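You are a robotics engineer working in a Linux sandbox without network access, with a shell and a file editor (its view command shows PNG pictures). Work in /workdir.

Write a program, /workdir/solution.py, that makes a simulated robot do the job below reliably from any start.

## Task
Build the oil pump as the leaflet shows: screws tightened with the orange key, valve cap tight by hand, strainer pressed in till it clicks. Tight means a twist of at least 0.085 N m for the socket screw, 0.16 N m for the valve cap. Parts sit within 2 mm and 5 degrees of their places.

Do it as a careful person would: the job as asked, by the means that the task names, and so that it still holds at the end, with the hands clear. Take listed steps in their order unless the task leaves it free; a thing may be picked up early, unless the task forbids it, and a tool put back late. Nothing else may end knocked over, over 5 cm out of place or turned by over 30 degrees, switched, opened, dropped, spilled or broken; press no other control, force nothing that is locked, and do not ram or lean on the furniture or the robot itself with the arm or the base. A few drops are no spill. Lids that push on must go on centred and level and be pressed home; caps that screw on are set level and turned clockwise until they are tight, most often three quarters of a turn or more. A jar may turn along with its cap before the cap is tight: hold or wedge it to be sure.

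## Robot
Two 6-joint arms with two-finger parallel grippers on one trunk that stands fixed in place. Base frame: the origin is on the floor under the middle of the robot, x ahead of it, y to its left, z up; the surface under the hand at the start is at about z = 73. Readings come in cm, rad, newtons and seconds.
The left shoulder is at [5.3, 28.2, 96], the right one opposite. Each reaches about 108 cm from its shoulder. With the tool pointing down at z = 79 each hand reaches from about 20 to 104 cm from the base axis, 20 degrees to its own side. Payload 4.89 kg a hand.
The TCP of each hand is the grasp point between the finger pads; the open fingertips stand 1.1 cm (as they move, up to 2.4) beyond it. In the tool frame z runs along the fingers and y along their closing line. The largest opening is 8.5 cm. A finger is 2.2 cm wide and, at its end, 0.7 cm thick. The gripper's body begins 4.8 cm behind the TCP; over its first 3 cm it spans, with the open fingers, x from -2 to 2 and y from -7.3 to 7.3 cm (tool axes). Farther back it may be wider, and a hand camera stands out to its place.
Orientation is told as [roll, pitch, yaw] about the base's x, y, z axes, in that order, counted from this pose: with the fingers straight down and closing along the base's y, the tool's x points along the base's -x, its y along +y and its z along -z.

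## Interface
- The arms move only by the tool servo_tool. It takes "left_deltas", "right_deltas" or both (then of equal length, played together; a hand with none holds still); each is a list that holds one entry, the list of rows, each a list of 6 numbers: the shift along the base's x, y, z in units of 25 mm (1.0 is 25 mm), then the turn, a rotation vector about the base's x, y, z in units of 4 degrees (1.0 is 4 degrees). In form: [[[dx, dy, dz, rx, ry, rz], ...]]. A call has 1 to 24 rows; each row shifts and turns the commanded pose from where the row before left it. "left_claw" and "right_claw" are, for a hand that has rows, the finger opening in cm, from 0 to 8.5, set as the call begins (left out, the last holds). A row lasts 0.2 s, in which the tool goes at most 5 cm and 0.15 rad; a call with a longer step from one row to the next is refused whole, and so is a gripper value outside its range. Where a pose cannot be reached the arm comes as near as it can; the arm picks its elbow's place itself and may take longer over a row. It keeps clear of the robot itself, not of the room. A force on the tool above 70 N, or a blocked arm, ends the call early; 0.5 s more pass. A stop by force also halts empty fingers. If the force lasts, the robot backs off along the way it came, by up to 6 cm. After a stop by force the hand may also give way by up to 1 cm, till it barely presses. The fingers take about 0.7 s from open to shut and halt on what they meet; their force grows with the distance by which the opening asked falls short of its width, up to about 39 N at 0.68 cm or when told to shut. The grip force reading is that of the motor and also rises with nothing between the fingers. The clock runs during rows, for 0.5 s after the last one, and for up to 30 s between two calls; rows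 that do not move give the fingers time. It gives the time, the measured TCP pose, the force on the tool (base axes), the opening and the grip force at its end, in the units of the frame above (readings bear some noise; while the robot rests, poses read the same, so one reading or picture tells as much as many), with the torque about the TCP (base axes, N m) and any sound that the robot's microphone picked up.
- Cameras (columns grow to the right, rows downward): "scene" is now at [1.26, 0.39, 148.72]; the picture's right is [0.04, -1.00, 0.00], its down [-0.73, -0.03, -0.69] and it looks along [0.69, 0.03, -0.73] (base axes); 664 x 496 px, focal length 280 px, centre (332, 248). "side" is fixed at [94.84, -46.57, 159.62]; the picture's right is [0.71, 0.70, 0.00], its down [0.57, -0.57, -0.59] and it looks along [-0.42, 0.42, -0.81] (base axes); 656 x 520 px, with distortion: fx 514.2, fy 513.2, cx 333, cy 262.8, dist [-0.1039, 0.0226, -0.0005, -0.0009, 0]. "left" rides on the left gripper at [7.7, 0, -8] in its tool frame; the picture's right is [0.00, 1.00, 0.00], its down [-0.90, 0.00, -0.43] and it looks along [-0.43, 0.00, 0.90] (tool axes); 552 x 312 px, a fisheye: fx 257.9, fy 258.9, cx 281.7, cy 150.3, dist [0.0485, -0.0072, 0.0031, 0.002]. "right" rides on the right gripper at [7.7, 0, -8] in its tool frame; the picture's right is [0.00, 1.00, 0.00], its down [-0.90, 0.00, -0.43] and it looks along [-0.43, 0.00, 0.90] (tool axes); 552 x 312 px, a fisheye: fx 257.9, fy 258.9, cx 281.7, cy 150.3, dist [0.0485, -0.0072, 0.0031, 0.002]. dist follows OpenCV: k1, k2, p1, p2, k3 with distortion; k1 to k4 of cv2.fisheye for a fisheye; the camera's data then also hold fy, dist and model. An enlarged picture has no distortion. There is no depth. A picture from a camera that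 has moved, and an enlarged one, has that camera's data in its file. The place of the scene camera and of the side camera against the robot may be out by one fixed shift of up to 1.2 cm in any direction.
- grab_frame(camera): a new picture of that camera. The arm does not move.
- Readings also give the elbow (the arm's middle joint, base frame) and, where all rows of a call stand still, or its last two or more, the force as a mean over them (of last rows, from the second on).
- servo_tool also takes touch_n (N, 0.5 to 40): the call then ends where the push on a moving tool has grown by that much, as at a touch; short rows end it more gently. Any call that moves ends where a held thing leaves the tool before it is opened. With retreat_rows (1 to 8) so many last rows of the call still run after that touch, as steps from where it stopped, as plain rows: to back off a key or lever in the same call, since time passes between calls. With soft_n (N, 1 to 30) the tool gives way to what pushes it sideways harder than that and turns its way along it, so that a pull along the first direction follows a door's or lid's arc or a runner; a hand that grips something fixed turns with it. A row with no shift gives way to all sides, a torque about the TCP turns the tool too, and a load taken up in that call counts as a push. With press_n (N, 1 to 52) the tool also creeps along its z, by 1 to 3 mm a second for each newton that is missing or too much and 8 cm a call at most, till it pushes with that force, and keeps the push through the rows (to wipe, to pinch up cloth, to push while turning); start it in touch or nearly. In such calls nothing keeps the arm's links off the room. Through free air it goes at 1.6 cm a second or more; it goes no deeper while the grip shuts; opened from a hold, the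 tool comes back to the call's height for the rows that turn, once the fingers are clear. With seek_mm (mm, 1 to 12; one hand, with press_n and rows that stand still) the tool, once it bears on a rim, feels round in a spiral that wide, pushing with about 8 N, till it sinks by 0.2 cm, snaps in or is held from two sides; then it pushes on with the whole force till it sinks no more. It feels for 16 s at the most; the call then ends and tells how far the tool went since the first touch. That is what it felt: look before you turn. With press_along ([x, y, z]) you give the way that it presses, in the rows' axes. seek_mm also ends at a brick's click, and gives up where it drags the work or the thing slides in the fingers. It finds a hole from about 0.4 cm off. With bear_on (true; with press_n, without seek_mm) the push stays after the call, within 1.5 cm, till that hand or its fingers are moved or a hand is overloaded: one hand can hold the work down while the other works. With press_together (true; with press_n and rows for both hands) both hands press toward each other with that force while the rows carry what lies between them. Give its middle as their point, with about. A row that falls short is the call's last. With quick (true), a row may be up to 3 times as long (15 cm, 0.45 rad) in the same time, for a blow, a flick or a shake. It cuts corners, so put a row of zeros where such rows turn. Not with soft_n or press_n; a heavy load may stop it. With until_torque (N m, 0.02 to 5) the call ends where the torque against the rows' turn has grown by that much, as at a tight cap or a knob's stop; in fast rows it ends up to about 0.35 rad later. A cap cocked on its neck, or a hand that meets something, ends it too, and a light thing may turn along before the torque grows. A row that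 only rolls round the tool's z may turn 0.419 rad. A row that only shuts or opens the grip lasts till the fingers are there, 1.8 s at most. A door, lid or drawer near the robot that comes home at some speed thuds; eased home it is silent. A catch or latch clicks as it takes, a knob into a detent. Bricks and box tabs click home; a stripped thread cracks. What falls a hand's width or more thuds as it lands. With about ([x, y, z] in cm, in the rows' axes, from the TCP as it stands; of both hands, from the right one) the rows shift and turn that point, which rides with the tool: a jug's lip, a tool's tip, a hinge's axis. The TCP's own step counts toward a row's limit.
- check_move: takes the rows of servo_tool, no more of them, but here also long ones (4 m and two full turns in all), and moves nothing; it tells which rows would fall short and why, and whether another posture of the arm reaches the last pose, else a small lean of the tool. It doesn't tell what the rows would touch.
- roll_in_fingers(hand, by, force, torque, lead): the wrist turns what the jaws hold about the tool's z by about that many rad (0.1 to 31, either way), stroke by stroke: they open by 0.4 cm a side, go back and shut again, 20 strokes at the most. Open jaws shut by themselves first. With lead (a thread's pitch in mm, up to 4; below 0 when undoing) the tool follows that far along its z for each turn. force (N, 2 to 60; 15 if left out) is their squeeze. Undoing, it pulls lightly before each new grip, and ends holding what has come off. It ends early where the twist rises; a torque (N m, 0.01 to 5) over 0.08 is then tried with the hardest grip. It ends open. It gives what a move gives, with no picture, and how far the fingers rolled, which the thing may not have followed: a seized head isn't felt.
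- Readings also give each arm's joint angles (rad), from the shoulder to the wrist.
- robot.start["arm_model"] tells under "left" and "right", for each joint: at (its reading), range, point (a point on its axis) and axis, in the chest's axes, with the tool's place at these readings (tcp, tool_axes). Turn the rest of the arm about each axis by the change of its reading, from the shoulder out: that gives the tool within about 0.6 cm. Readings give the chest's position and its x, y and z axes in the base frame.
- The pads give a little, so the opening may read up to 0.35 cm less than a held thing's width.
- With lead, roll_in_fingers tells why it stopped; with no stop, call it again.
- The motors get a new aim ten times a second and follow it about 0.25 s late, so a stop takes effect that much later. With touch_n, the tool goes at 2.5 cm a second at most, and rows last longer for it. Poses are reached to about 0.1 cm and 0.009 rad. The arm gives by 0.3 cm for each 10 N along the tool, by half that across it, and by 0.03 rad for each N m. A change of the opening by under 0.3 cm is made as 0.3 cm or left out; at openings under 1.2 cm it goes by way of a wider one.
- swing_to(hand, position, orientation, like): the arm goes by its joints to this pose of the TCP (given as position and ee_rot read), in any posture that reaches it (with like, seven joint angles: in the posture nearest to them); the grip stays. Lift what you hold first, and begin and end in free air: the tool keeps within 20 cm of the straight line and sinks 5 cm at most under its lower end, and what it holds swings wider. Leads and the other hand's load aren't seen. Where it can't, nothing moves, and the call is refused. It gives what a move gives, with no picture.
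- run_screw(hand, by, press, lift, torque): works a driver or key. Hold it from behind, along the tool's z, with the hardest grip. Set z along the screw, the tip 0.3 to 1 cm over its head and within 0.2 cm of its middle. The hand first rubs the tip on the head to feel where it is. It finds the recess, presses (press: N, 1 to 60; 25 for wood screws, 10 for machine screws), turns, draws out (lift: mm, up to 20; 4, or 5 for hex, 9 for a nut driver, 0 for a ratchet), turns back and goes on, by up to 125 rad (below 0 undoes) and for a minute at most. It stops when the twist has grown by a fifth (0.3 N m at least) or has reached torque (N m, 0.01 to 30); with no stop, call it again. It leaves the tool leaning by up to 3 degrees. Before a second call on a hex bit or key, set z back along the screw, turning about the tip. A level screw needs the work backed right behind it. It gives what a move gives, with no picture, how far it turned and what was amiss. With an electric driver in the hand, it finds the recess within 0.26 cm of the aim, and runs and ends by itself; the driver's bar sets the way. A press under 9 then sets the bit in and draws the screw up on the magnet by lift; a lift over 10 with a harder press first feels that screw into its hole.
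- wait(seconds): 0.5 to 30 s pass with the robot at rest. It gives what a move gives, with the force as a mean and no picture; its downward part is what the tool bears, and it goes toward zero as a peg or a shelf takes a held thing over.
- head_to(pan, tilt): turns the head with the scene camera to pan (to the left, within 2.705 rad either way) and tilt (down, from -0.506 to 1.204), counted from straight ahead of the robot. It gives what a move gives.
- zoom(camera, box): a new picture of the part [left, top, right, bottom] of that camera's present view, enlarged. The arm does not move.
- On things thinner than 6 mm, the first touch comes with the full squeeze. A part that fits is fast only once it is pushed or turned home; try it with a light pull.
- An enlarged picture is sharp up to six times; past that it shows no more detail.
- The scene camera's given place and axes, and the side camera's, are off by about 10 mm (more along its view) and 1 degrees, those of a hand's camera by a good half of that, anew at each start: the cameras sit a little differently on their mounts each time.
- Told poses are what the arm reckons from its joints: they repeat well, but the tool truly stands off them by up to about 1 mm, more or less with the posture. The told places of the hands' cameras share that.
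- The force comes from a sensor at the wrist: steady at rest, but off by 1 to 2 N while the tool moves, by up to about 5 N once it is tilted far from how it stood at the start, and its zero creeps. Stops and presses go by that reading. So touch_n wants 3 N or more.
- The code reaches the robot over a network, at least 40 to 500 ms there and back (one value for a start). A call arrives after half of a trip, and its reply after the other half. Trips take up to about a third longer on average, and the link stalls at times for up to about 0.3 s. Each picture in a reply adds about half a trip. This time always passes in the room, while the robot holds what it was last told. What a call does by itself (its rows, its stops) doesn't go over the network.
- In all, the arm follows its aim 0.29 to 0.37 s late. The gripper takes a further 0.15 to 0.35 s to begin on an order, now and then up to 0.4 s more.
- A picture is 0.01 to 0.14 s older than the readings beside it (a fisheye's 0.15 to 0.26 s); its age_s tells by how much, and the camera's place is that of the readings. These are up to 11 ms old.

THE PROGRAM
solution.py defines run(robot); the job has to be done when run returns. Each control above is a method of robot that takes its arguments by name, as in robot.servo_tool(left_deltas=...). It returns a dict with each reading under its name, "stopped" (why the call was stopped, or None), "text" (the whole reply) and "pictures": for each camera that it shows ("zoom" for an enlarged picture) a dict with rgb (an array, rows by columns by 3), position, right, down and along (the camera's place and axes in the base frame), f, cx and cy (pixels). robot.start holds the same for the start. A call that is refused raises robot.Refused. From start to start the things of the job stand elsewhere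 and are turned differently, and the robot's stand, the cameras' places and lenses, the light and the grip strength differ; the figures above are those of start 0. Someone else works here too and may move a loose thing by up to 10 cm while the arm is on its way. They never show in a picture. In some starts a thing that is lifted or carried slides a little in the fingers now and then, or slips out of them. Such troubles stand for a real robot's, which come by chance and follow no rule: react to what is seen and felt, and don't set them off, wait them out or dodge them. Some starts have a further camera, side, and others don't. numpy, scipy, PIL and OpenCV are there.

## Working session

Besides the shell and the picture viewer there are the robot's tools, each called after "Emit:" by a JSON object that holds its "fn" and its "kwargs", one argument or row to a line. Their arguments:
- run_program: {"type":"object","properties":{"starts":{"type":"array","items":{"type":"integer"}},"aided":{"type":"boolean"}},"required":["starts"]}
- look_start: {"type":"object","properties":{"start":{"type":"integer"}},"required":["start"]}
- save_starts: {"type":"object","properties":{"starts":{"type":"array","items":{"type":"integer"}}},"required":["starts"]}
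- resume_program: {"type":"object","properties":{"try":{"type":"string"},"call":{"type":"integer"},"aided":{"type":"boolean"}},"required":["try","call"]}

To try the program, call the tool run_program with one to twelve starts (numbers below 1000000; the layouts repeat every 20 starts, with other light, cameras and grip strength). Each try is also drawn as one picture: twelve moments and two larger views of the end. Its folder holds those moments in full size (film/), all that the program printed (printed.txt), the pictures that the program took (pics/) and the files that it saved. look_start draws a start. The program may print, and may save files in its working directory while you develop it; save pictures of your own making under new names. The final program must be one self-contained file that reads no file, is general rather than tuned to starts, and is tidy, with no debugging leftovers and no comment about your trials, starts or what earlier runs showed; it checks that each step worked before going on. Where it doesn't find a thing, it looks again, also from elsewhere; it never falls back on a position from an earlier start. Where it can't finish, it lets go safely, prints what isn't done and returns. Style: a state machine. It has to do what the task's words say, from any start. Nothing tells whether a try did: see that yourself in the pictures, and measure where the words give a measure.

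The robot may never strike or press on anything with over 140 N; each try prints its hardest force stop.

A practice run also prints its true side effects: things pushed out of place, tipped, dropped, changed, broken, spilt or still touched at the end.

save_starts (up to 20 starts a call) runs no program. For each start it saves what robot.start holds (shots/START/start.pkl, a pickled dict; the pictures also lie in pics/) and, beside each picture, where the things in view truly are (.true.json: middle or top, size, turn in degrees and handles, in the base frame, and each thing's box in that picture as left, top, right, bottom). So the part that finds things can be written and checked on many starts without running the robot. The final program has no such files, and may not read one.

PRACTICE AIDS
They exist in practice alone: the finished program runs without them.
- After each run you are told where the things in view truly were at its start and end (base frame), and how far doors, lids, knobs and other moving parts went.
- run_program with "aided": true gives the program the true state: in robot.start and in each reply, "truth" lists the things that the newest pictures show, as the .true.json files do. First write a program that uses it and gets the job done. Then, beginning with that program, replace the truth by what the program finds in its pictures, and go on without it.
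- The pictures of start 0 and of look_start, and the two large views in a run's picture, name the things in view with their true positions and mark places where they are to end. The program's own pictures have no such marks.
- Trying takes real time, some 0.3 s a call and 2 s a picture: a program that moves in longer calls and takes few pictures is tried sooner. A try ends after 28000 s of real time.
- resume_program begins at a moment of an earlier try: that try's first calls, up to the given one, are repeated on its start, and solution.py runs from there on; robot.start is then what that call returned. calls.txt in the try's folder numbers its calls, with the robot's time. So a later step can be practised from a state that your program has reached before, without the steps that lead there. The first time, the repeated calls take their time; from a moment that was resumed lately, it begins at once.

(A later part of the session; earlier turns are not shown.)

```bash
cd /workdir; cat src/j_fitter.py src/h_finder.py
```

```text
# ------------------------------------------------------------- fitting parts

SCREW_TORQUE = 0.16
CAP_TORQUE = 0.24
CAP_PITCH_MM = 1.5
GEAR_PITCH = 2 * np.pi / 10


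class Way(enum.Enum):
    SLIDE = 'slides home'
    MESH = 'slides home once its teeth mesh'
    DRIVE = 'tightens a screw'
    SCREW_ON = 'is screwed on by hand'
    CLICK = 'is pressed till it clicks'


class Step(collections.namedtuple('Step', 'title kind way base at mouth rest home push')):
    """One step of the leaflet.

    at is the place on the base. The heights over the table are those of the part's lower end: where it
    first meets the base, where it rests when lowered, and where it ends. push is the force that seats it.
    """

    @property
    def turns_freely(self):
        return self.kind.shape.round or self.way is Way.DRIVE

    @property
    def leeway(self):
        """How far over its rest a lowered part may stay: a gear whose teeth are in, or the key, settles by itself."""
        return 1.15 if self.way is Way.MESH or self.base == 'post' else 0.35


STOW_KEY = Step('key back in its post', KINDS['key'], Way.SLIDE, 'post', (0, 0), 4.9, BOARD_TOP, BOARD_TOP, 0)
STEPS = (
    Step('long gear', KINDS['long gear'], Way.MESH, 'pump', GEAR_SEATS[0], FACE, 2.0, 2.0, 6),
    Step('short gear', KINDS['short gear'], Way.MESH, 'pump', GEAR_SEATS[1], FACE, 2.0, 2.0, 6),
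    *(Step(f'pin {n}', KINDS['pin'], Way.SLIDE, 'pump', at, FACE, 3.6, 3.6, 12) for n, at in enumerate(PIN_HOLES, 1)),
    Step('cover', KINDS['cover'], Way.SLIDE, 'pump', (0, 0), 8.4, FACE, FACE, 12),
    *(Step(f'screw {n}', KINDS['screw'], Way.SLIDE, 'pump', at, 5.4, 4.55, 4.55, 0)
      for n, at in enumerate(SCREW_HOLES, 1)),
    *(Step(f'screw {n} tight', KINDS['key'], Way.DRIVE, 'pump', at, 6.5, 5.65, 5.65, 10)
      for n, at in enumerate(SCREW_HOLES, 1)),
    STOW_KEY,
    Step('plunger', KINDS['plunger'], Way.SLIDE, 'pump', VALVE, 6.0, 2.8, 2.8, 0),
    Step('spring', KINDS['spring'], Way.SLIDE, 'pump', VALVE, 7.2, 4.2, 4.2, 0),
    Step('valve cap', KINDS['cap'], Way.SCREW_ON, 'pump', VALVE, 7.4, 5.8, 5.25, 8),
    Step('strainer', KINDS['strainer'], Way.CLICK, 'pump', INLET, 5.6, 5.45, 4.4, 0))


class Fitter:
    """Brings a held part to its place, fits it there and checks it."""

    def __init__(self, bench):
        self.bench, self.link = bench, bench.link
        self.turned = collections.Counter()

    def place(self, step, height, yaw=0.0):
        """The step's part, upright over its place."""
        return Body(step.kind.shape, self.bench.things[step.base].T @ pose(rot(yaw * Z), (*step.at, height)))

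    def offset(self, step, part):
        """Where a part's lower end is, counted from the table under its place."""
        return apply(inv(self.place(step, 0).T), part.T[:3, 3])

    def entered(self, step, part):
        x, y, z = self.offset(step, part)
        return step.way is not Way.DRIVE and np.hypot(x, y) < 0.3 and z < step.mouth - 0.4 and part.axis[2] > 0.99

    def within_reach(self, arm, step):
        """Whether the arm can bring the step's part to where it ends."""
        step = STOW_KEY if step.way is Way.DRIVE else step
        over = apply(self.place(step, CRUISE - TABLE_TOP).T, (step.kind.top[1] + 4) * Z)
        return arm.links(arm.posed(over)) is not None

    def fitted_parts(self):
        return [self.bench.things[name] for name in self.bench.fitted]

    def sight_base(self, arm, step, blockers):
        """The pump or the post as the arm's camera shows it, or None if it is not near where it was."""
        base = self.bench.things[step.base]
        view = arm.close_view(base.middle, 9 if step.base == 'pump' else 4)
        seen, agree = fit(base, [view], 0.3, blockers + self.fitted_parts(), give=(0.3, 0.3, 0.01, 1e-4, 1e-4, 0.02))
        return seen if agree > 0.3 else None

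    def look_at_base(self, arm, step, blockers):
        """Corrects where the pump or the post stands; tells whether it was seen."""
        seen = self.sight_base(arm, step, blockers)
        if seen:
            self.bench.place(step.base, seen)
        return bool(seen)

    def look_at_load(self, arm, step):
        """Corrects how the load sits by the hand's own camera; returns by how far, or infinity if it has slid more.

        Of the key this camera sees the handle alone, which tells of a slide but not where the tip is.
        """
        view, turn = arm.load_view(arm), 0.05 / arm.load.shape.reach

        def look(slides):
            return best_fit([arm.slid_load(*slide) for slide in slides], [view], 0.25,
                            give=(0.2, 0.05, 0.08, 0.3 * turn, turn, 0.01), about=(step.kind.top[1] + 0.4) * Z)

        evidence, seen = look([(0, 0, 0)])
        better, _ = look([(0, 0.4, 0), (0, 0.8, 0), (0, -0.4, 0), (0.5, 0, 0), (-0.5, 0, 0), (0, 0, 1), (0, 0, -1)])
        if evidence < max(0.3, better - 0.22):
            return np.inf
        change = float(np.linalg.norm((seen.T - arm.load.T)[:3, 3]))
        if seen.shape is KEY:
            return 0.5 * change
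        arm.load = seen
        return change

    def over(self, step):
        """The height at which a part is brought to its place."""
        return max(step.mouth + 1.5, CRUISE - TABLE_TOP + 0.5)

    def measure(self, holder, step):
        """Holds the load over its place, and notes how it sits as the other hand's camera sees it from the side.

        Both cameras look at the base as well, which takes out their errors against each other.
        """
        bench, watcher = self.bench, self.bench.other(holder)
        place = self.place(step, self.over(step) + 0.5).T[:3, 3]
        for azimuth, pitch in itertools.product((1.25, 0.95, 1.55, 0.65, 1.85, 0.3), (0.7, 0.9, 1.1)):
            way = bearing(-watcher.sign * azimuth)
            post = bench.facing(watcher, place, 28, frame(way * np.cos(pitch) - Z * np.sin(pitch), -Z))
            shows = [pose(axes, place - axes @ holder.load.T[:3, 3])
                     for axes in (frame(-Z, sign * np.cross(way, Z)) for sign in (-1, 1))]
            show = min(shows, key=lambda T: abs(holder.spin(T)))
            show = moved(show, (place[2] - bench.lowest(holder, show)) * Z)
            if (bench.room(watcher, post, FULL_OPEN, alone=True) > 1.5 and bench.room(holder, show, alone=True) > 0.5
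                    and bench.room_between(watcher, post, show, FULL_OPEN) > 2.5):
                break
        else:
            raise NoWay('the hands cannot face each other')
        bench.rest(watcher)
        bench.travel(holder, show)
        self.look_at_base(holder, step, [holder.held])
        bench.travel(watcher, post, FULL_OPEN)
        base = bench.things[step.base]
        seen = self.sight_base(watcher, step, [holder.held, holder.fingers]) or base
        view = watcher.load_view(holder, (seen.T - base.T)[:3, 3])
        bench.rest(watcher)
        evidence, load = sight_load(holder, [view], 0.02)
        if evidence < 0.3:
            raise Setback('the part cannot be made out in the hand')
        holder.load = load

    def offer(self, arm, step, tolerance, wary):
        """Holds the load just over its place; tells whether it sat in the fingers as it was taken to."""
        bench = self.bench

        def tool(height, yaw):
            return self.place(step, height, yaw).T @ inv(arm.load.T)

        def worth(yaw):
            T = tool(step.rest, yaw)
            return min(bench.room(arm, T, arm.opening + 1, loaded=False, alone=True), 1) - 0.15 * abs(arm.spin(T))

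        yaw = max(spread(0, 2 * np.pi, 0.18) if step.turns_freely else [0], key=worth)
        if worth(yaw) == -np.inf and step.kind.twin is not None:
            yaw = np.pi
        bench.rest(bench.other(arm))
        bench.travel(arm, tool(self.over(step), yaw))
        for height in (step.mouth + 0.7, step.mouth + 0.5):
            if not self.look_at_base(arm, step, [arm.held]) and wary:
                raise BaseMoved(f'the {step.base} is not where it was')
            if self.look_at_load(arm, step) > tolerance:
                return False
            if bench.creep(arm, tool(height, yaw), 5) > 0.3:
                raise Setback('the part met something over its place')
        return True

    def push(self, arm, force, rows=3):
        self.link.play({arm: []}, rest=rows, press_n=force)

    def seek(self, arm):
        self.link.play({arm: []}, rest=3, press_n=8, seek_mm=3)

    def sinks(self, arm, step):
        """Lowers the load till it touches; tells whether it has come far enough down."""
        above = self.offset(step, arm.held)[2] - step.rest
        self.bench.creep(arm, moved(arm.pose, -max(above + 0.25, 0.1) * Z), 4, 0.1)
        return self.offset(step, arm.held)[2] < step.rest + step.leeway

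    def hop(self, arm, start, share):
        """Lifts a gear off the teeth that it has met, and turns it from the start by a share of a tooth."""
        self.bench.creep(arm, moved(arm.pose, 0.4 * Z), 10)
        T = turned(start, share * GEAR_PITCH * Z, apply(start, arm.load.middle))
        self.bench.creep(arm, moved(T, (arm.pose - start)[2, 3] * Z), 10)

    def straighten(self, arm):
        """Eases a load that sits cocked in its place, and sets it upright."""
        if angle(arm.held.axis, Z) > 0.04:
            self.bench.creep(arm, moved(squared(arm.held).T @ inv(arm.load.T), 0.25 * Z), 10)

    def lower(self, arm, step):
        """Lowers the load into its place, feeling for the way in."""
        shares = (0.33, -0.33, 0.17, -0.17, 0.5) if step.way is Way.MESH else ()
        remedies = [functools.partial(self.hop, arm, arm.pose, share) for share in shares]
        for remedy in remedies + [functools.partial(self.seek, arm)] * 2:
            if self.sinks(arm, step):
                return
            remedy()
        if not self.sinks(arm, step):
            raise Setback('the part does not go in')

    def drive(self, arm, step):
        """Turns a screw for a while and draws the key out; tells whether the screw is tight."""
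        reply = self.link.call('run_screw', hand=arm.side, by=45, press=step.push, lift=5, torque=SCREW_TORQUE)
        self.turned[step] += reply.get('turned', 0)
        stopped, depth = reply['stopped'] or '', self.offset(step, arm.held)[2]
        if self.bench.creep(arm, arm.pose @ shift(z=-1.6), 10, 0.3) > 0.5:
            raise Setback('the key sticks in the screw')
        if ('twist' in stopped or 'torque' in stopped) and (self.turned[step] > 24 or depth < step.home + 0.2):
            return True
        if stopped or reply.get('turned', 0) < 2:
            raise NoTurn(f'the screw did not turn on: {stopped or "too slow"}')
        return False

    def screw_on(self, arm, step):
        """Turns the cap till it is tight; one that binds early is undone again."""
        def roll(by):
            return self.link.call('roll_in_fingers', hand=arm.side, by=by, force=15, torque=CAP_TORQUE,
                                  lead=np.sign(by) * CAP_PITCH_MM)

        for _ in range(4):
            reply = roll(16)
            self.turned[step] += reply.get('fingers rolled', 0)
            if reply['stopped']:
                break
        if 'twist' not in (reply['stopped'] or ''):
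            raise Setback('the cap does not get tight')
        if self.turned[step] < 10:
            roll(-self.turned.pop(step) - 4)
            raise Setback('the cap binds on its thread')

    def press_in(self, arm, step, clicks):
        """Pushes ever harder till one more click is heard than so many; tells whether it was."""
        def on_the_rim():
            return self.link.clicks == clicks and self.offset(step, arm.held)[2] > step.home + 0.7

        self.push(arm, 12, 5)
        if on_the_rim():
            self.seek(arm)
        for force in (19, 25):
            if self.link.clicks == clicks:
                self.push(arm, force, 5)
        if on_the_rim():
            raise Setback('the part does not go in')
        return self.link.clicks > clicks

    def press_on(self, arm, step, clicks):
        """Pushes on the part's top with shut fingers."""
        top = apply(self.place(step, step.rest).T, step.kind.shape.high[2] * Z)
        T = pose(arm.pose[:3, :3], top + fingertip(0) * Z)
        self.bench.creep(arm, moved(T, 1.5 * Z), 5)
        arm.grip(0)
        self.bench.creep(arm, moved(T, -1.5 * Z), 4, 0.2)
        for force in (25, 33, 42):
            if self.link.clicks == clicks:
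                self.push(arm, force, 5)
        self.bench.creep(arm, moved(T, 4 * Z), 40)
        arm.grip(FULL_OPEN)
        return self.link.clicks > clicks

    def inspect(self, step, views):
        """The part as the pictures show it at or over its place; returns (evidence, body)."""
        guesses = [self.place(step, step.home + rise) for rise in (0, -0.4, 0.5, 1.0, 1.6)]
        blockers = [self.bench.things[step.base], *self.fitted_parts()]
        return best_fit(guesses, views, 0.25, blockers, give=(0.05, 0.05, 0.3, 0.02, 0.02, 0.02))

    def at_home(self, step, part):
        x, y, z = self.offset(step, part)
        return np.hypot(x, y) < 0.25 and -0.3 - 0.4 * (part.shape is SCREW) < z - step.home < 0.3


# ------------------------------------------------------------- finding parts

Sighting = collections.namedtuple('Sighting', 'name evidence views clutter')


def squared(body):
    """The body, turned by the least angle onto one of its ends, or the key onto one of its flat sides."""
    axis = max([body.axis, body.T[:3, 1]] if body.shape is KEY else [body.axis], key=lambda axis: abs(axis[2]))
    up = np.copysign(1, axis[2]) * Z
    return body.at(turned(body.T, unit(np.cross(axis, up)) * angle(axis, up), body.middle))


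class Finder:
    """Keeps track of the loose parts, and searches for those that are not where they were."""

    def __init__(self, bench):
        self.bench, self.loose, self.serial = bench, {}, itertools.count(1)
        self.lost_at, self.decoys = {}, []

    def note(self, kind, body):
        name = f'{kind.name} {next(self.serial)}'
        self.loose[name], self.bench.things[name] = kind, body
        return name

    def forget(self, name):
        del self.loose[name], self.bench.things[name]

    def known(self, kind):
        return [name for name, other in self.loose.items() if other is kind]

    def blockers(self, point, without=()):
        """What may hide a part at this point."""
        return self.bench.around(point, 15, [*without, 'table', 'gear board', 'cover board'])

    def vacant(self, body):
        """Whether nothing else is known to be where the body is."""
        return self.bench.clearance(body.middle[None] + 0.4 * Z, ['table'])[0] > 0.12 and self.possible(body)

    def possible(self, body, name=None):
        """Whether the body is not just another part of its kind, nor in the pump's foot, which has no openings."""
        things, points = self.bench.things, apply(body.T, body.shape.surface(0.2))
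        others = [things[other] for other in (*self.loose, *self.bench.fitted) if other != name]
        return (things['pump'].distance(points[points[:, 2] < TABLE_TOP + 1.7]).min(initial=0) > -0.45
                and not any(other.shape is body.shape
                            and np.linalg.norm((other.middle - body.middle) * (1, 1, 0.4)) < 0.65 for other in others))

    def levels(self, body):
        """The heights of the flat surfaces that a body may rest on where it is."""
        points, levels = apply(body.T, body.shape.surface(0.2)), [TABLE_TOP]
        points = points[points[:, 2] < body.bottom + 0.3]
        for base in (self.bench.things[name] for name in ('gear board', 'cover board', 'pump')):
            slab = base.shape.solids[0]
            inside = (slab.high[:2] - np.abs(apply(inv(base.T), points)[:, :2])).min(1).max()
            if inside > -0.5:
                levels = levels * bool(inside < 0.8) + [TABLE_TOP + slab.high[2]]
        return np.unique(levels)

    def settled(self, body):
        """The body, set square and on the surface under it where it is so within the error of the pictures."""
        if turn_between(squared(body).T, body.T) * body.shape.reach < 0.11:
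            body = squared(body)
        gaps = body.bottom - self.levels(body)
        gap = min(gaps, key=lambda gap: abs(gap + 0.1))
        return body.at(moved(body.T, -gap * Z)) if -0.35 < gap < 0.15 or gaps.max() < 0 else body

    def resting(self, body, views, blockers):
        """The best fit of a body that rests square on one of the surfaces, as (evidence, body)."""
        body, aside = squared(body), (0, -0.2, 0.2) if body.shape is KEY else [0]
        guesses = [body.at(moved(body.T, (x, y, level - 0.08 - body.bottom)))
                   for level, x, y in itertools.product(self.levels(body), aside, aside)
                   if abs(level - body.bottom) < 1.3]
        return best_fit(guesses, views, 0.13 * min(body.shape.reach, 4), blockers, give=(1, 1, 0.01, 1e-4, 1e-4, 0.5))

    def spot(self, kind, views, on_pump=False):
        """What looks like this kind of part in enlarged pictures, as (evidence, body), the best first."""
        things = self.bench.things
        area = things['table'].shape.solids[0]
        known = [things[name] for name in [*self.loose, *self.bench.fitted, 'post', 'leaflet'] if name in things]
        known += [raised(things[name]) for name in ('pump', 'gear board', 'cover board')]
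        if on_pump:
            x, y, _ = things['pump'].middle
            area = Block((x - 9, x + 9), (y - 9, y + 9), (TABLE_TOP, TABLE_TOP + FACE))
            known = [body for body in known if body.shape.round]
        stuff, radius, span = kind.blob
        found = []
        for centre in blobs(views, stuff, radius, area, known, 5 if radius > 1 else 7 + 2 * kind.count):
            if on_pump and things['pump'].distance(centre * (1, 1, 0) + (TABLE_TOP + FACE) * Z) > radius + 0.3:
                continue
            evidence, body = recognise(kind.shape, views, centre, span + 0.4 * on_pump, area.high[2])
            if body and evidence > 0.65 * kind.sure and self.vacant(body):
                found.append((evidence, body))
            if sum(evidence > kind.sure + 0.25 for evidence, _ in found) >= kind.count:
                break
        return sorted(found, key=lambda pair: -pair[0])

    def take_stock(self, views, names):
        """Notes the parts of these kinds: the large ones first, and the clearest of those first."""
        for large in (True, False):
            kinds = [KINDS[name] for name in names if (KINDS[name].blob[1] > 1) == large]
            found = [(evidence - kind.sure, kind, body) for kind in kinds for evidence, body in self.spot(kind, views)]
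            for margin, kind, body in sorted(found, key=lambda trio: -trio[0]):
                if margin > -0.12 and len(self.known(kind)) < kind.count and self.vacant(body):
                    self.note(kind, self.settled(body))

    def clutter(self, body, views):
        """Points on the table round a body where something unknown lies, such as a lead."""
        line = np.arange(-4, 4, 0.15)
        points = grid(body.middle[0] + line, body.middle[1] + line, [TABLE_TOP + 0.25]).reshape(-1, 3)
        points = points[self.bench.clearance(points, ['table'], 1.0) > 0.3]
        if not len(points):
            return points
        blockers = self.bench.around(body.middle, 10, ['table'])
        shown = np.array([view.shows(points, blockers) for view in views])
        mat = np.array([view.sample(view.likeness('mat'), view.project(points)[None])[0] for view in views])
        return points[shown.any(0) & ((shown * mat).max(0) < 0.3)]

    def examine(self, name):
        """Looks closely at a noted part and notes its exact pose; returns what was seen, or None."""
        bench, kind, guess = self.bench, self.loose[name], self.bench.things[name]
        arms = bench.arms_for(guess.middle)
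        views = next(filter(None, (bench.close_looks(arm, guess, guess.shape.reach + 2.5) for arm in arms)), None)
        if views is None:
            return None
        blockers, ground = self.blockers(guess.middle, [name]), max(TABLE_TOP, guess.bottom - 0.9)
        evidence, body = recognise(kind.shape, views, guess.middle, 0.4 * kind.shape.reach + 0.4,
                                   ground, blockers, [guess])
        if body is None or not self.possible(body, name):
            return None
        body = min(kind.twins(body), key=lambda twin: angle(twin.axis, Z) + 0.1 * turn_between(twin.T, guess.T))
        if turn_between(squared(body).T, body.T) < 0.5:
            steady, square = self.resting(body, views, blockers)
            if steady > max(evidence - 0.12, 0):
                evidence, body = max(evidence, steady), square
        if kind.name in LOOKALIKES:
            other = KINDS[LOOKALIKES[kind.name]]
            better, instead = recognise(other.shape, views, body.middle, 1.6, ground, blockers)
            if better > max(evidence + 0.04, other.sure) and not self.known(other):
                self.note(other, self.settled(instead))
                return None
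        bench.things[name] = body = self.settled(body)
        return Sighting(name, evidence, views, self.clutter(body, views))

    def search(self, kind, centre):
        """Names of what a fresh survey round the centre shows of this kind; those that are clear are noted at once."""
        bench = self.bench
        _, views = bench.survey(bench.arms_for(centre)[0], centre)
        found = self.spot(kind, views) if views else []
        if views and np.linalg.norm((centre - bench.things['pump'].middle)[:2]) < 18:
            found = sorted(found + self.spot(kind, views, on_pump=True), key=lambda pair: -pair[0])
        del views
        found = [(evidence, body) for evidence, body in found
                 if not any(other is kind and np.linalg.norm(place - body.middle) < 0.8
                            for other, place in self.decoys)]
        yield from [self.note(kind, self.settled(body)) for evidence, body in found[:2]
                    if evidence > kind.sure + 0.12 and self.vacant(body)]
        for evidence, body in found[:2]:
            if evidence <= kind.sure + 0.12 and self.vacant(body):
                yield self.note(kind, self.settled(body))

    def candidates(self, kind, offset):
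        """Names of what may be a part of this kind: where one was lost, the noted ones, then all over the table."""
        bench, noted = self.bench, self.known(kind)
        last = self.lost_at.get(kind, bench.middle)
        if kind in self.lost_at:
            yield from self.search(kind, last + offset)
        for name in noted:
            last = bench.things[name].middle
            yield name
            yield from self.search(kind, last + offset)
        sectors = [bench.middle + (x, y, 0) for x, y in ((0, 26), (0, -26), (-3, 0), (-18, 0), (-16, 40), (-16, -42))]
        for centre in sorted(sectors, key=lambda sector: np.linalg.norm(sector - last)):
            yield from self.search(kind, centre + offset)

    def find(self, kind):
        """A sighting of a part of this kind; a doubtful one will do only if two searches show nothing better."""
        doubtful, noted = [], self.known(kind)
        for offset in ((2, 0, 0), (9, -8, 0)):
            for name in self.candidates(kind, offset):
                before = self.bench.things[name]
                sighting = self.examine(name)
                if sighting and sighting.evidence > kind.sure:
                    if name not in noted:
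                        self.lost_at.pop(kind, None)
                    return sighting
                if sighting and sighting.evidence > 0.8 * kind.sure:
                    doubtful.append((sighting.evidence, self.bench.things[name]))
                else:
                    self.decoys.append((kind, before.middle))
                self.forget(name)
        self.decoys.clear()
        sighting = doubtful and self.examine(self.note(kind, max(doubtful, key=lambda pair: pair[0])[1]))
        if not sighting:
            raise NotFound(f'no {kind.name} is to be seen')
        return sighting

    def lose(self, kind, place):
        """Notes that a part has got away near a place, perhaps to where nothing was seen before."""
        self.lost_at[kind], self.decoys = place, []

    def prefer(self, kind):
        """Puts the part that was noted last first among those of its kind."""
        for name in self.known(kind)[:-1]:
            self.postpone(name)

    def postpone(self, name):
        """Puts a part last among those of its kind."""
        self.loose[name] = self.loose.pop(name)
```

```bash
cd /workdir; cat src/b_things.py src/i_hands.py
```

```text
# -------------------------------------------------------------------- things

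FACE = 4.6
COVER_THICKNESS = 0.8
GEAR_SEATS = (-1.5, 0.0), (1.5, 0.0)
PIN_HOLES = (-3.6, 1.9), (3.6, 1.9)
SCREW_HOLES = (-3.8, -1.9), (3.8, -1.9), (0.0, 2.2)
VALVE, INLET = (-6.4, 0.0), (6.6, 0.0)
PLATE_TOP = 1.4
BOARD_TOP = 0.9

PUMP = Shape(
    [Block((-9, 9), (-5.5, 5.5), (0, PLATE_TOP), 'blue'),
     Block((-4.6, 4.6), (-2.8, 2.8), (1.4, FACE), 'steel', corner=1.0),
     Block((-1.2, 1.2), (-5.0, 5.0), (1.4, 2.3), 'steel', edged=False),
     Block((-6, 6), (-0.8, 0.8), (1.4, 3.6), 'steel', edged=False),
     Post(1.4, 1.4, 5.15, 'steel', at=VALVE), Post(1.0, 5.15, 6.0, 'steel', at=VALVE, edged=False),
     Post(1.4, 1.4, 5.6, 'steel', at=INLET)],
    [arc(*at, FACE, 0.405, 0.13) for at in PIN_HOLES] + [arc(*at, FACE, 0.3, 0.1) for at in SCREW_HOLES]
    + [arc(x, y, FACE, 1.785, 0.3, np.arctan2(0, x) - 1.9, np.arctan2(0, x) + 1.9) for x, y in GEAR_SEATS]
    + [arc(*VALVE, 6.0, 0.615, 0.2), arc(*INLET, 5.6, 0.81, 0.2)], step=0.4)

COVER = Shape(
    [Block((-4.6, 4.6), (-2.8, 2.8), (0, COVER_THICKNESS), 'green', corner=1.0)]
    + [Post(1.05, COVER_THICKNESS, 1.3, 'green', at=at) for at in GEAR_SEATS],
    [arc(*at, z, 0.42, 0.13) for at in PIN_HOLES for z in (0, COVER_THICKNESS)]
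    + [arc(*at, z, 0.33, 0.1) for at in SCREW_HOLES for z in (0, COVER_THICKNESS)]
    + [arc(*at, z, 0.63, 0.2) for at in GEAR_SEATS for z in (0, 1.3)], step=0.3)


def gear_shape(height, stuff):
    return Shape([Post(0.6, 0, 1.0, 'steel', (0.12, 0)), Post(0.6, 2.6, height, 'steel', (0, 0.12)),
                  Post(1.14, 1.0, 2.6, stuff, edged=False), Post(1.7, 1.12, 2.48, stuff, edged=False)],
                 [arc(0, 0, z, 1.14, 0.15) for z in (1.0, 2.6)], step=0.13)


LONG_GEAR = gear_shape(6.4, 'steel')
SHORT_GEAR = gear_shape(4.2, 'black')
PIN = Shape([Post(0.395, 0, 2.4, 'brass', (0.11, 0.11))], step=0.1)
SCREW = Shape([Post(0.29, 0, 1.3, 'black', (0.08, 0)), Post(0.5, 1.3, 1.9, 'black', (0, 0.04))], step=0.07)
PLUNGER = Shape([Post(0.6, 0, 1.4, 'steel', (0.1, 0.1)), Post(0.3, 1.4, 4.4, 'steel', (0, 0.06))], step=0.13)
SPRING = Shape([Post(0.53, 0, 3.2, 'red')], step=0.11)
CAP = Shape([Post(1.5, 0, 2.6, 'brass', (0, 0.15))], [arc(0, 0, 0, 0.95, 0.2)], step=0.2)
STRAINER = Shape([Post(0.7, 0, 1.2, 'steel', (0.12, 0)), Post(1.0, 1.2, 2.6, 'black'),
                  Post(2.1, 2.6, 3.8, 'black', (0.2, 0)), Post(2.1, 3.5, 4.0, 'black', (0, 0.2), edged=False),
                  Post(1.8, 3.7, 4.005, 'steel', edged=False)], step=0.18)
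KEY = Shape([Post(0.27, 0, 8.6, 'steel'), Bar((-3.6, 3.6), (-0.8, 0.8), (8.6, 10.2), 'orange', corner=0.4)], step=0.2)
KEY_POST = Shape([Post(1.0, BOARD_TOP, 4.9, 'wood')], [arc(0, 0, 4.9, 0.375, 0.1)], step=0.2)
KEY_POST_ON_BOARD = shift(7.0, 4.0)


def board_shape(rings, others=()):
    return Shape([Block((-12.5, 12.5), (-12, 12), (0, BOARD_TOP), 'wood'), *others]
                 + [Post(radius, BOARD_TOP, top, 'wood', at=at) for at, radius, top in rings], step=0.5)


GEAR_BOARD = board_shape([((-7, 3), 1.4, 1.9), ((8.5, 2), 1.3, 1.9), ((-4.5, -6.5), 1.25, 1.7),
                          ((1, -6.5), 1.3, 1.7), ((8.5, -6.5), 1.3, 1.9)])
COVER_BOARD = board_shape([((x, -7), 1.08, 1.7) for x in (-9, -4)] + [((x, -7), 0.92, 1.7) for x in (1, 5.5, 10)],
                          [Block((x - 0.4, x + 0.4), (2.3, 6.7), (BOARD_TOP, 1.7), 'wood') for x in (-8, -3)])
LEAFLET_LEAN = np.radians(30)
LEAFLET = Shape([Block((0, 0.6), (-21, 21), (0, 30), 'paper')], step=1.0)


# ------------------------------------------------------------ handling parts

def sight_load(holder, views, aside):
    """The load however it has slid, as (evidence, body), by the other hand's pictures and the holder's own camera.

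    aside is how far the pictures may be off along the line on which the fingers close.
    """
    fingers, groups = [holder.fingers.at(pose())], (views, [holder.load_view(holder)])
    offsets = (0, -0.5, 0.5)
    slid = [holder.slid_load(*slide) for slide in itertools.product(offsets, (*offsets, 1.0), (0, -1, 1))]
    slid += [holder.slid_load(tilts=tilts) for tilts in (-4, -3, -2, 2, 3, 4)] + [holder.slid_load(z=1.6)]
    swung = [holder.slid_load(tilts=tilts) for tilts in range(-28, 29)]

    def look(starts, group, slack):
        return best_fit(starts, group, slack, fingers, give=(0.8 * slack, aside, 0.8 * slack, 0.01, 0.4 * slack, 0.01))

    candidates = [holder.load]
    for guesses, slack in ((slid, 0.33), (swung, max(0.33, 0.13 * holder.load.shape.reach))):
        candidates += filter(None, (look(guesses, group, slack)[1] for group in groups))
        rounds = [[look([candidate], group, 0.18) for group in groups] for candidate in candidates]
        best = max(rounds, key=lambda pair: (len(views) + 0.5) * pair[0][0] + pair[1][0])[0]
        if best[0] > 0.5:
            break
    return best


class Hands:
    """Takes, passes and puts down parts."""

    def __init__(self, bench):
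        self.bench = bench

    def meeting_place(self, forward, height):
        """A point over the free strip in front of the boards."""
        x, y, _ = self.bench.middle
        return np.array([max(x - 26 + forward, 40), y / 2, height])

    def close_on(self, arm, grip):
        """Shuts the fingers; the part becomes the arm's load if it is as wide as it should be."""
        least = max(grip.width - (1.0 if grip.style is Style.ROUGH else 0.3), 0.2)
        for asked in (grip.width - 1.3, 0) if grip.width > 2.5 else [0]:
            width = arm.grip(asked)
            if not least < width < grip.width + 0.22:
                arm.grip(max(grip.opening, width + 0.6))
                raise Setback(f'the fingers shut to {width:.2f} cm instead of {grip.width:.2f} cm')
        x, _, z = apply(inv(arm.pose), grip.T[:3, 3])
        arm.load, arm.load_width = grip.body.at(shift(x, 0, z) @ inv(grip.G)), width

    def take(self, arm, grip, views, blockers, wary):
        """Grips a part, after a last look at it."""
        bench, body = self.bench, grip.body
        bench.rest(bench.other(arm))
        bench.travel(arm, grip.T @ shift(z=-STANDOFF), grip.opening)
        view = arm.close_view(body.middle, 1.5 * body.shape.reach)
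        turn = 0.04 / body.shape.reach
        body, _ = fit(body, [view, view, *views], 0.18, blockers, give=(0.2, 0.2, 0.01, turn, turn, turn))
        if wary and fit(body, [view], 0.08, blockers)[1] < 0.2:
            raise Setback('the part is no longer where it was')
        grip = grip._replace(body=body)
        if (bench.creep(arm, grip.T @ shift(z=-0.4), 5) > 0.2
                or bench.creep(arm, grip.T @ shift(z=grip.deeper), 3, 0.08) > grip.deeper + 0.35):
            raise Setback('the fingers met something on their way to the part')
        self.close_on(arm, grip)

    def lift(self, arm):
        way = unit(Z - arm.pose[:3, 2])
        if self.bench.creep(arm, moved(arm.pose, (2 + 0.6 * arm.load.shape.reach) * way), 12) > 1:
            raise Setback('the part does not come free')

    def let_go(self, arm, back=4.0):
        """Opens the fingers and draws them off; returns the part as it was left."""
        part, arm.load = arm.held, None
        wanted = max(arm.opening, 0.4)
        play = max((0.6, 1.0, 1.4),
                   key=lambda play: min(self.bench.room(arm, arm.pose, wanted + play), 0.2) + 0.01 * play)
        arm.grip(max(wanted + play, 1.3))
        self.bench.creep(arm, arm.pose @ shift(z=-back), 10)
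        return part

    def lay_down(self, arm):
        """Puts the load on a free place of the table; returns it as it lies."""
        bench, part = self.bench, arm.held
        ring = arc(0, 0, TABLE_TOP + 0.5, 2 + part.shape.reach, 1.0)[0]
        places = [self.meeting_place(x, TABLE_TOP) + y * Y for x in (5, 1) for y in range(-20, 21, 5)]
        places.sort(key=lambda place: np.linalg.norm(place - self.meeting_place(3, TABLE_TOP)) - 4 * min(
            bench.clearance(np.vstack([ring, ring * (0, 0, 1)]) + place * (1, 1, 0), ['table'], 5.0).min(), 5))
        bench.rest(bench.other(arm))
        starts = [arm.pose] * (angle(arm.pose[:3, 2], -Z) < 0.7) + [arm.posed(arm.pose[:3, 3])]
        for start, place, turn in itertools.product(starts, places[:8], (0, 0.7, -0.7, 1.5, -1.5)):
            middle = apply(start, arm.load.middle)
            T = moved(turned(start, turn * Z, middle), place - middle)
            T = moved(T, (TABLE_TOP - bench.lowest(arm, T)) * Z)
            if bench.room(arm, moved(T, 1.5 * Z)) > 1.2:
                bench.travel(arm, moved(T, (1.5 + part.shape.reach) * Z))
                if bench.creep(arm, moved(T, Z), 4) < 0.3:
                    bench.creep(arm, moved(T, -0.8 * Z), 4, 0.2)
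                return self.let_go(arm)
        raise Setback('there is no free place to lay the part down')

    def receiving_grips(self, taker, kind, part, giver_T):
        """The ways for the other hand to take a held part by its top, as (cost, grip)."""
        width, tips = kind.top
        across = giver_T[:3, 1] @ part.T[:3, :3]
        square = np.arctan2(across[1], across[0]) if kind.shape.round else np.pi / 2
        quarters = range(0, 4, 1 if kind.shape.round else 2)
        shorts = (0, 0.2, 0.9) if kind.shape is KEY else (0, 0.2)
        for quarter, (play, cost), short in itertools.product(quarters, ((1.1, 0), (0.6, 0.3)), shorts):
            G = pinch(width, (tips + short) * Z, -Z, bearing(square + quarter * np.pi / 2))
            grip = Grip(Style.TOP, part, G, width, width + play)
            if all(self.bench.room(taker, grip.T @ shift(z=-back), grip.opening, alone=True) > 1.5 for back in (0, 10)):
                between = self.bench.room_between(taker, grip.T, giver_T, grip.opening)
                if between > 0.04:
                    yield (cost + 3 * short + 0.5 * (quarter % 2) + 0.05 * abs(taker.spin(grip.T))
                           - 2 * min(between, 0.25)), grip

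    def meeting_pose(self, giver, kind):
        """The tool pose at which the giver best holds its load out to the other hand."""
        taker, load, plans = self.bench.other(giver), giver.load, []
        for (forward, rise), azimuth, lean, twist in itertools.product(
                ((2, 7), (0, 12), (-4, 17), (12, 17)), (1.57, 1.25, 1.0), (0.8, 0.6, 1.0, 1.2), (0, 0.3, -0.3)):
            along = bearing(-giver.sign * azimuth, np.pi - lean)
            for camera in (-1, 1):
                axes = frame(along, camera * Z) @ rot(twist * Z)
                T = pose(axes, self.meeting_place(forward, TABLE_TOP + rise) - axes @ load.middle)
                if (axes @ load.axis)[2] > 0.2 and all(
                        self.bench.room(giver, T @ shift(z=-back), alone=True) > 1.5 for back in (0, 7)):
                    effort = 0.03 * rise + abs(twist) + 0.3 * abs(azimuth - 1.57) + abs(lean - 0.8)
                    plans += [(effort + cost, T)
                              for cost, _ in self.receiving_grips(taker, kind, load.at(T @ load.T), T)]
            if len(plans) > 20:
                break
        if not plans:
            raise NoWay('the hands cannot meet')
        return min(plans, key=lambda plan: plan[0])[1]

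    def hand_over(self, giver, kind):
        """Passes a part, held by its flank, to the other hand, which takes it by its top."""
        bench, taker = self.bench, self.bench.other(giver)

        def best_grip(part):
            options = list(self.receiving_grips(taker, kind, part, giver.pose))
            if not options:
                raise Setback('the part leaves the other hand no room')
            return min(options, key=lambda pair: pair[0])[1]

        bench.rest(taker)
        bench.travel(giver, self.meeting_pose(giver, kind))
        grip, views = best_grip(giver.held), []
        bench.set_opening(taker, max(grip.opening, 4))
        middle, up = giver.held.middle, unit(giver.held.axis - 0.6 * giver.pose[:3, 2])
        posts = [bench.vantage(taker, middle, [up * np.cos(off) + side * np.sin(off) for off in (0.9, 0.7, 0.5)],
                               grip.T) for side in (-giver.pose[:3, 1], giver.pose[:3, 1])]
        for T in (*posts, grip.T @ shift(-1, 0, -9)):
            with contextlib.suppress(NoWay):
                if T is not None:
                    bench.travel(taker, T, low=bool(views))
                    views.append(taker.load_view(giver))
        evidence, load = sight_load(giver, views, 0.15) if len(views) > 1 else (0, None)
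        if evidence < 0.3:
            raise Setback('the part cannot be made out in the hand')
        giver.load = load
        grip = best_grip(giver.held)
        bench.travel(taker, grip.T @ shift(z=-STANDOFF), grip.opening, low=True)
        last = taker.load_view(giver)
        load, _ = fit(load, [*views, last, last], 0.1, [giver.fingers.at(pose())],
                      give=(0.1, 0.2, 0.2, 0.01, 0.03, 0.01))
        part = load.at(giver.pose @ load.T)
        grip = grip._replace(body=part)
        if bench.creep(taker, grip.T, 4, 0.3) > 0.25:
            raise Setback('the hands met before the part was between the fingers')
        self.close_on(taker, grip)
        self.let_go(giver, 5.0)
        bench.rest(giver)
```

```bash
cd /workdir; ls runs/018_start111/pics | wc -l; ls runs/018_start111/pics | head -8; ls runs/018_start114/pics | wc -l; du -sh runs/018_*; sed -n 620,760p runs/018_start111/calls.txt | awk '{printf "%s:%s%s ", $1, substr($4,1,2), (NF>4?"*":"")}'; df -h /workdir | tail -1; free -m; nproc
```

```text
652
000_left.json
000_left.png
000_right.json
000_right.png
000_scene.json
000_scene.png
000_side.json
000_side.png
2504
136M	runs/018_start103
125M	runs/018_start104
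96M	runs/018_start105
110M	runs/018_start108
134M	runs/018_start110
130M	runs/018_start111
414M	runs/018_start114
117M	runs/018_start115
136M	runs/018_start118
172M	runs/018_start119
620:zo 621:se 622:ru 623:se 624:se 625:se 626:zo 627:zo 628:se 629:zo 630:zo 631:se 632:se 633:se 634:se 635:se 636:se 637:zo 638:zo 639:se 640:se 641:zo 642:se 643:zo 644:se 645:zo 646:wa 647:se 648:zo 649:se 650:zo 651:se 652:zo 653:se 654:se 655:zo 656:se 657:se 658:se 659:se 660:se 661:se 662:se 663:zo 664:zo 665:se 666:se 667:zo 668:se 669:zo 670:se 671:zo 672:wa 673:se 674:zo 675:se 676:zo 677:se 678:zo 679:se 680:se 681:zo 682:se 683:se 684:se 685:se 686:se 687:se 688:se 689:zo 690:zo 691:se 692:se 693:zo 694:se 695:zo 696:se 697:zo 698:wa 699:se 700:zo 701:se 702:zo 703:se 704:zo 705:se 706:se 707:zo 708:se 709:se 710:se 711:se 712:se 713:se 714:se 715:zo 716:zo 717:se 718:se 719:zo 720:se 721:zo 722:se 723:zo 724:se 725:se 726:zo 727:se 728:zo 729:se 730:zo 731:se 732:se 733:zo 734:se 735:se 736:se 737:se 738:se 739:zo 740:zo 741:se 742:zo 743:zo 744:se 745:se 746:se 747:se 748:se 749:se 750:zo 751:zo 752:se 753:se 754:zo 755:se 756:zo 757:se 758:zo 759:se 760:se /dev/vda        252G  4.6G   77G   6% /
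               total        used        free      shared  buff/cache   available
Mem:            3984         321        3708          13         155        3662
Swap:              0           0           0
2
```

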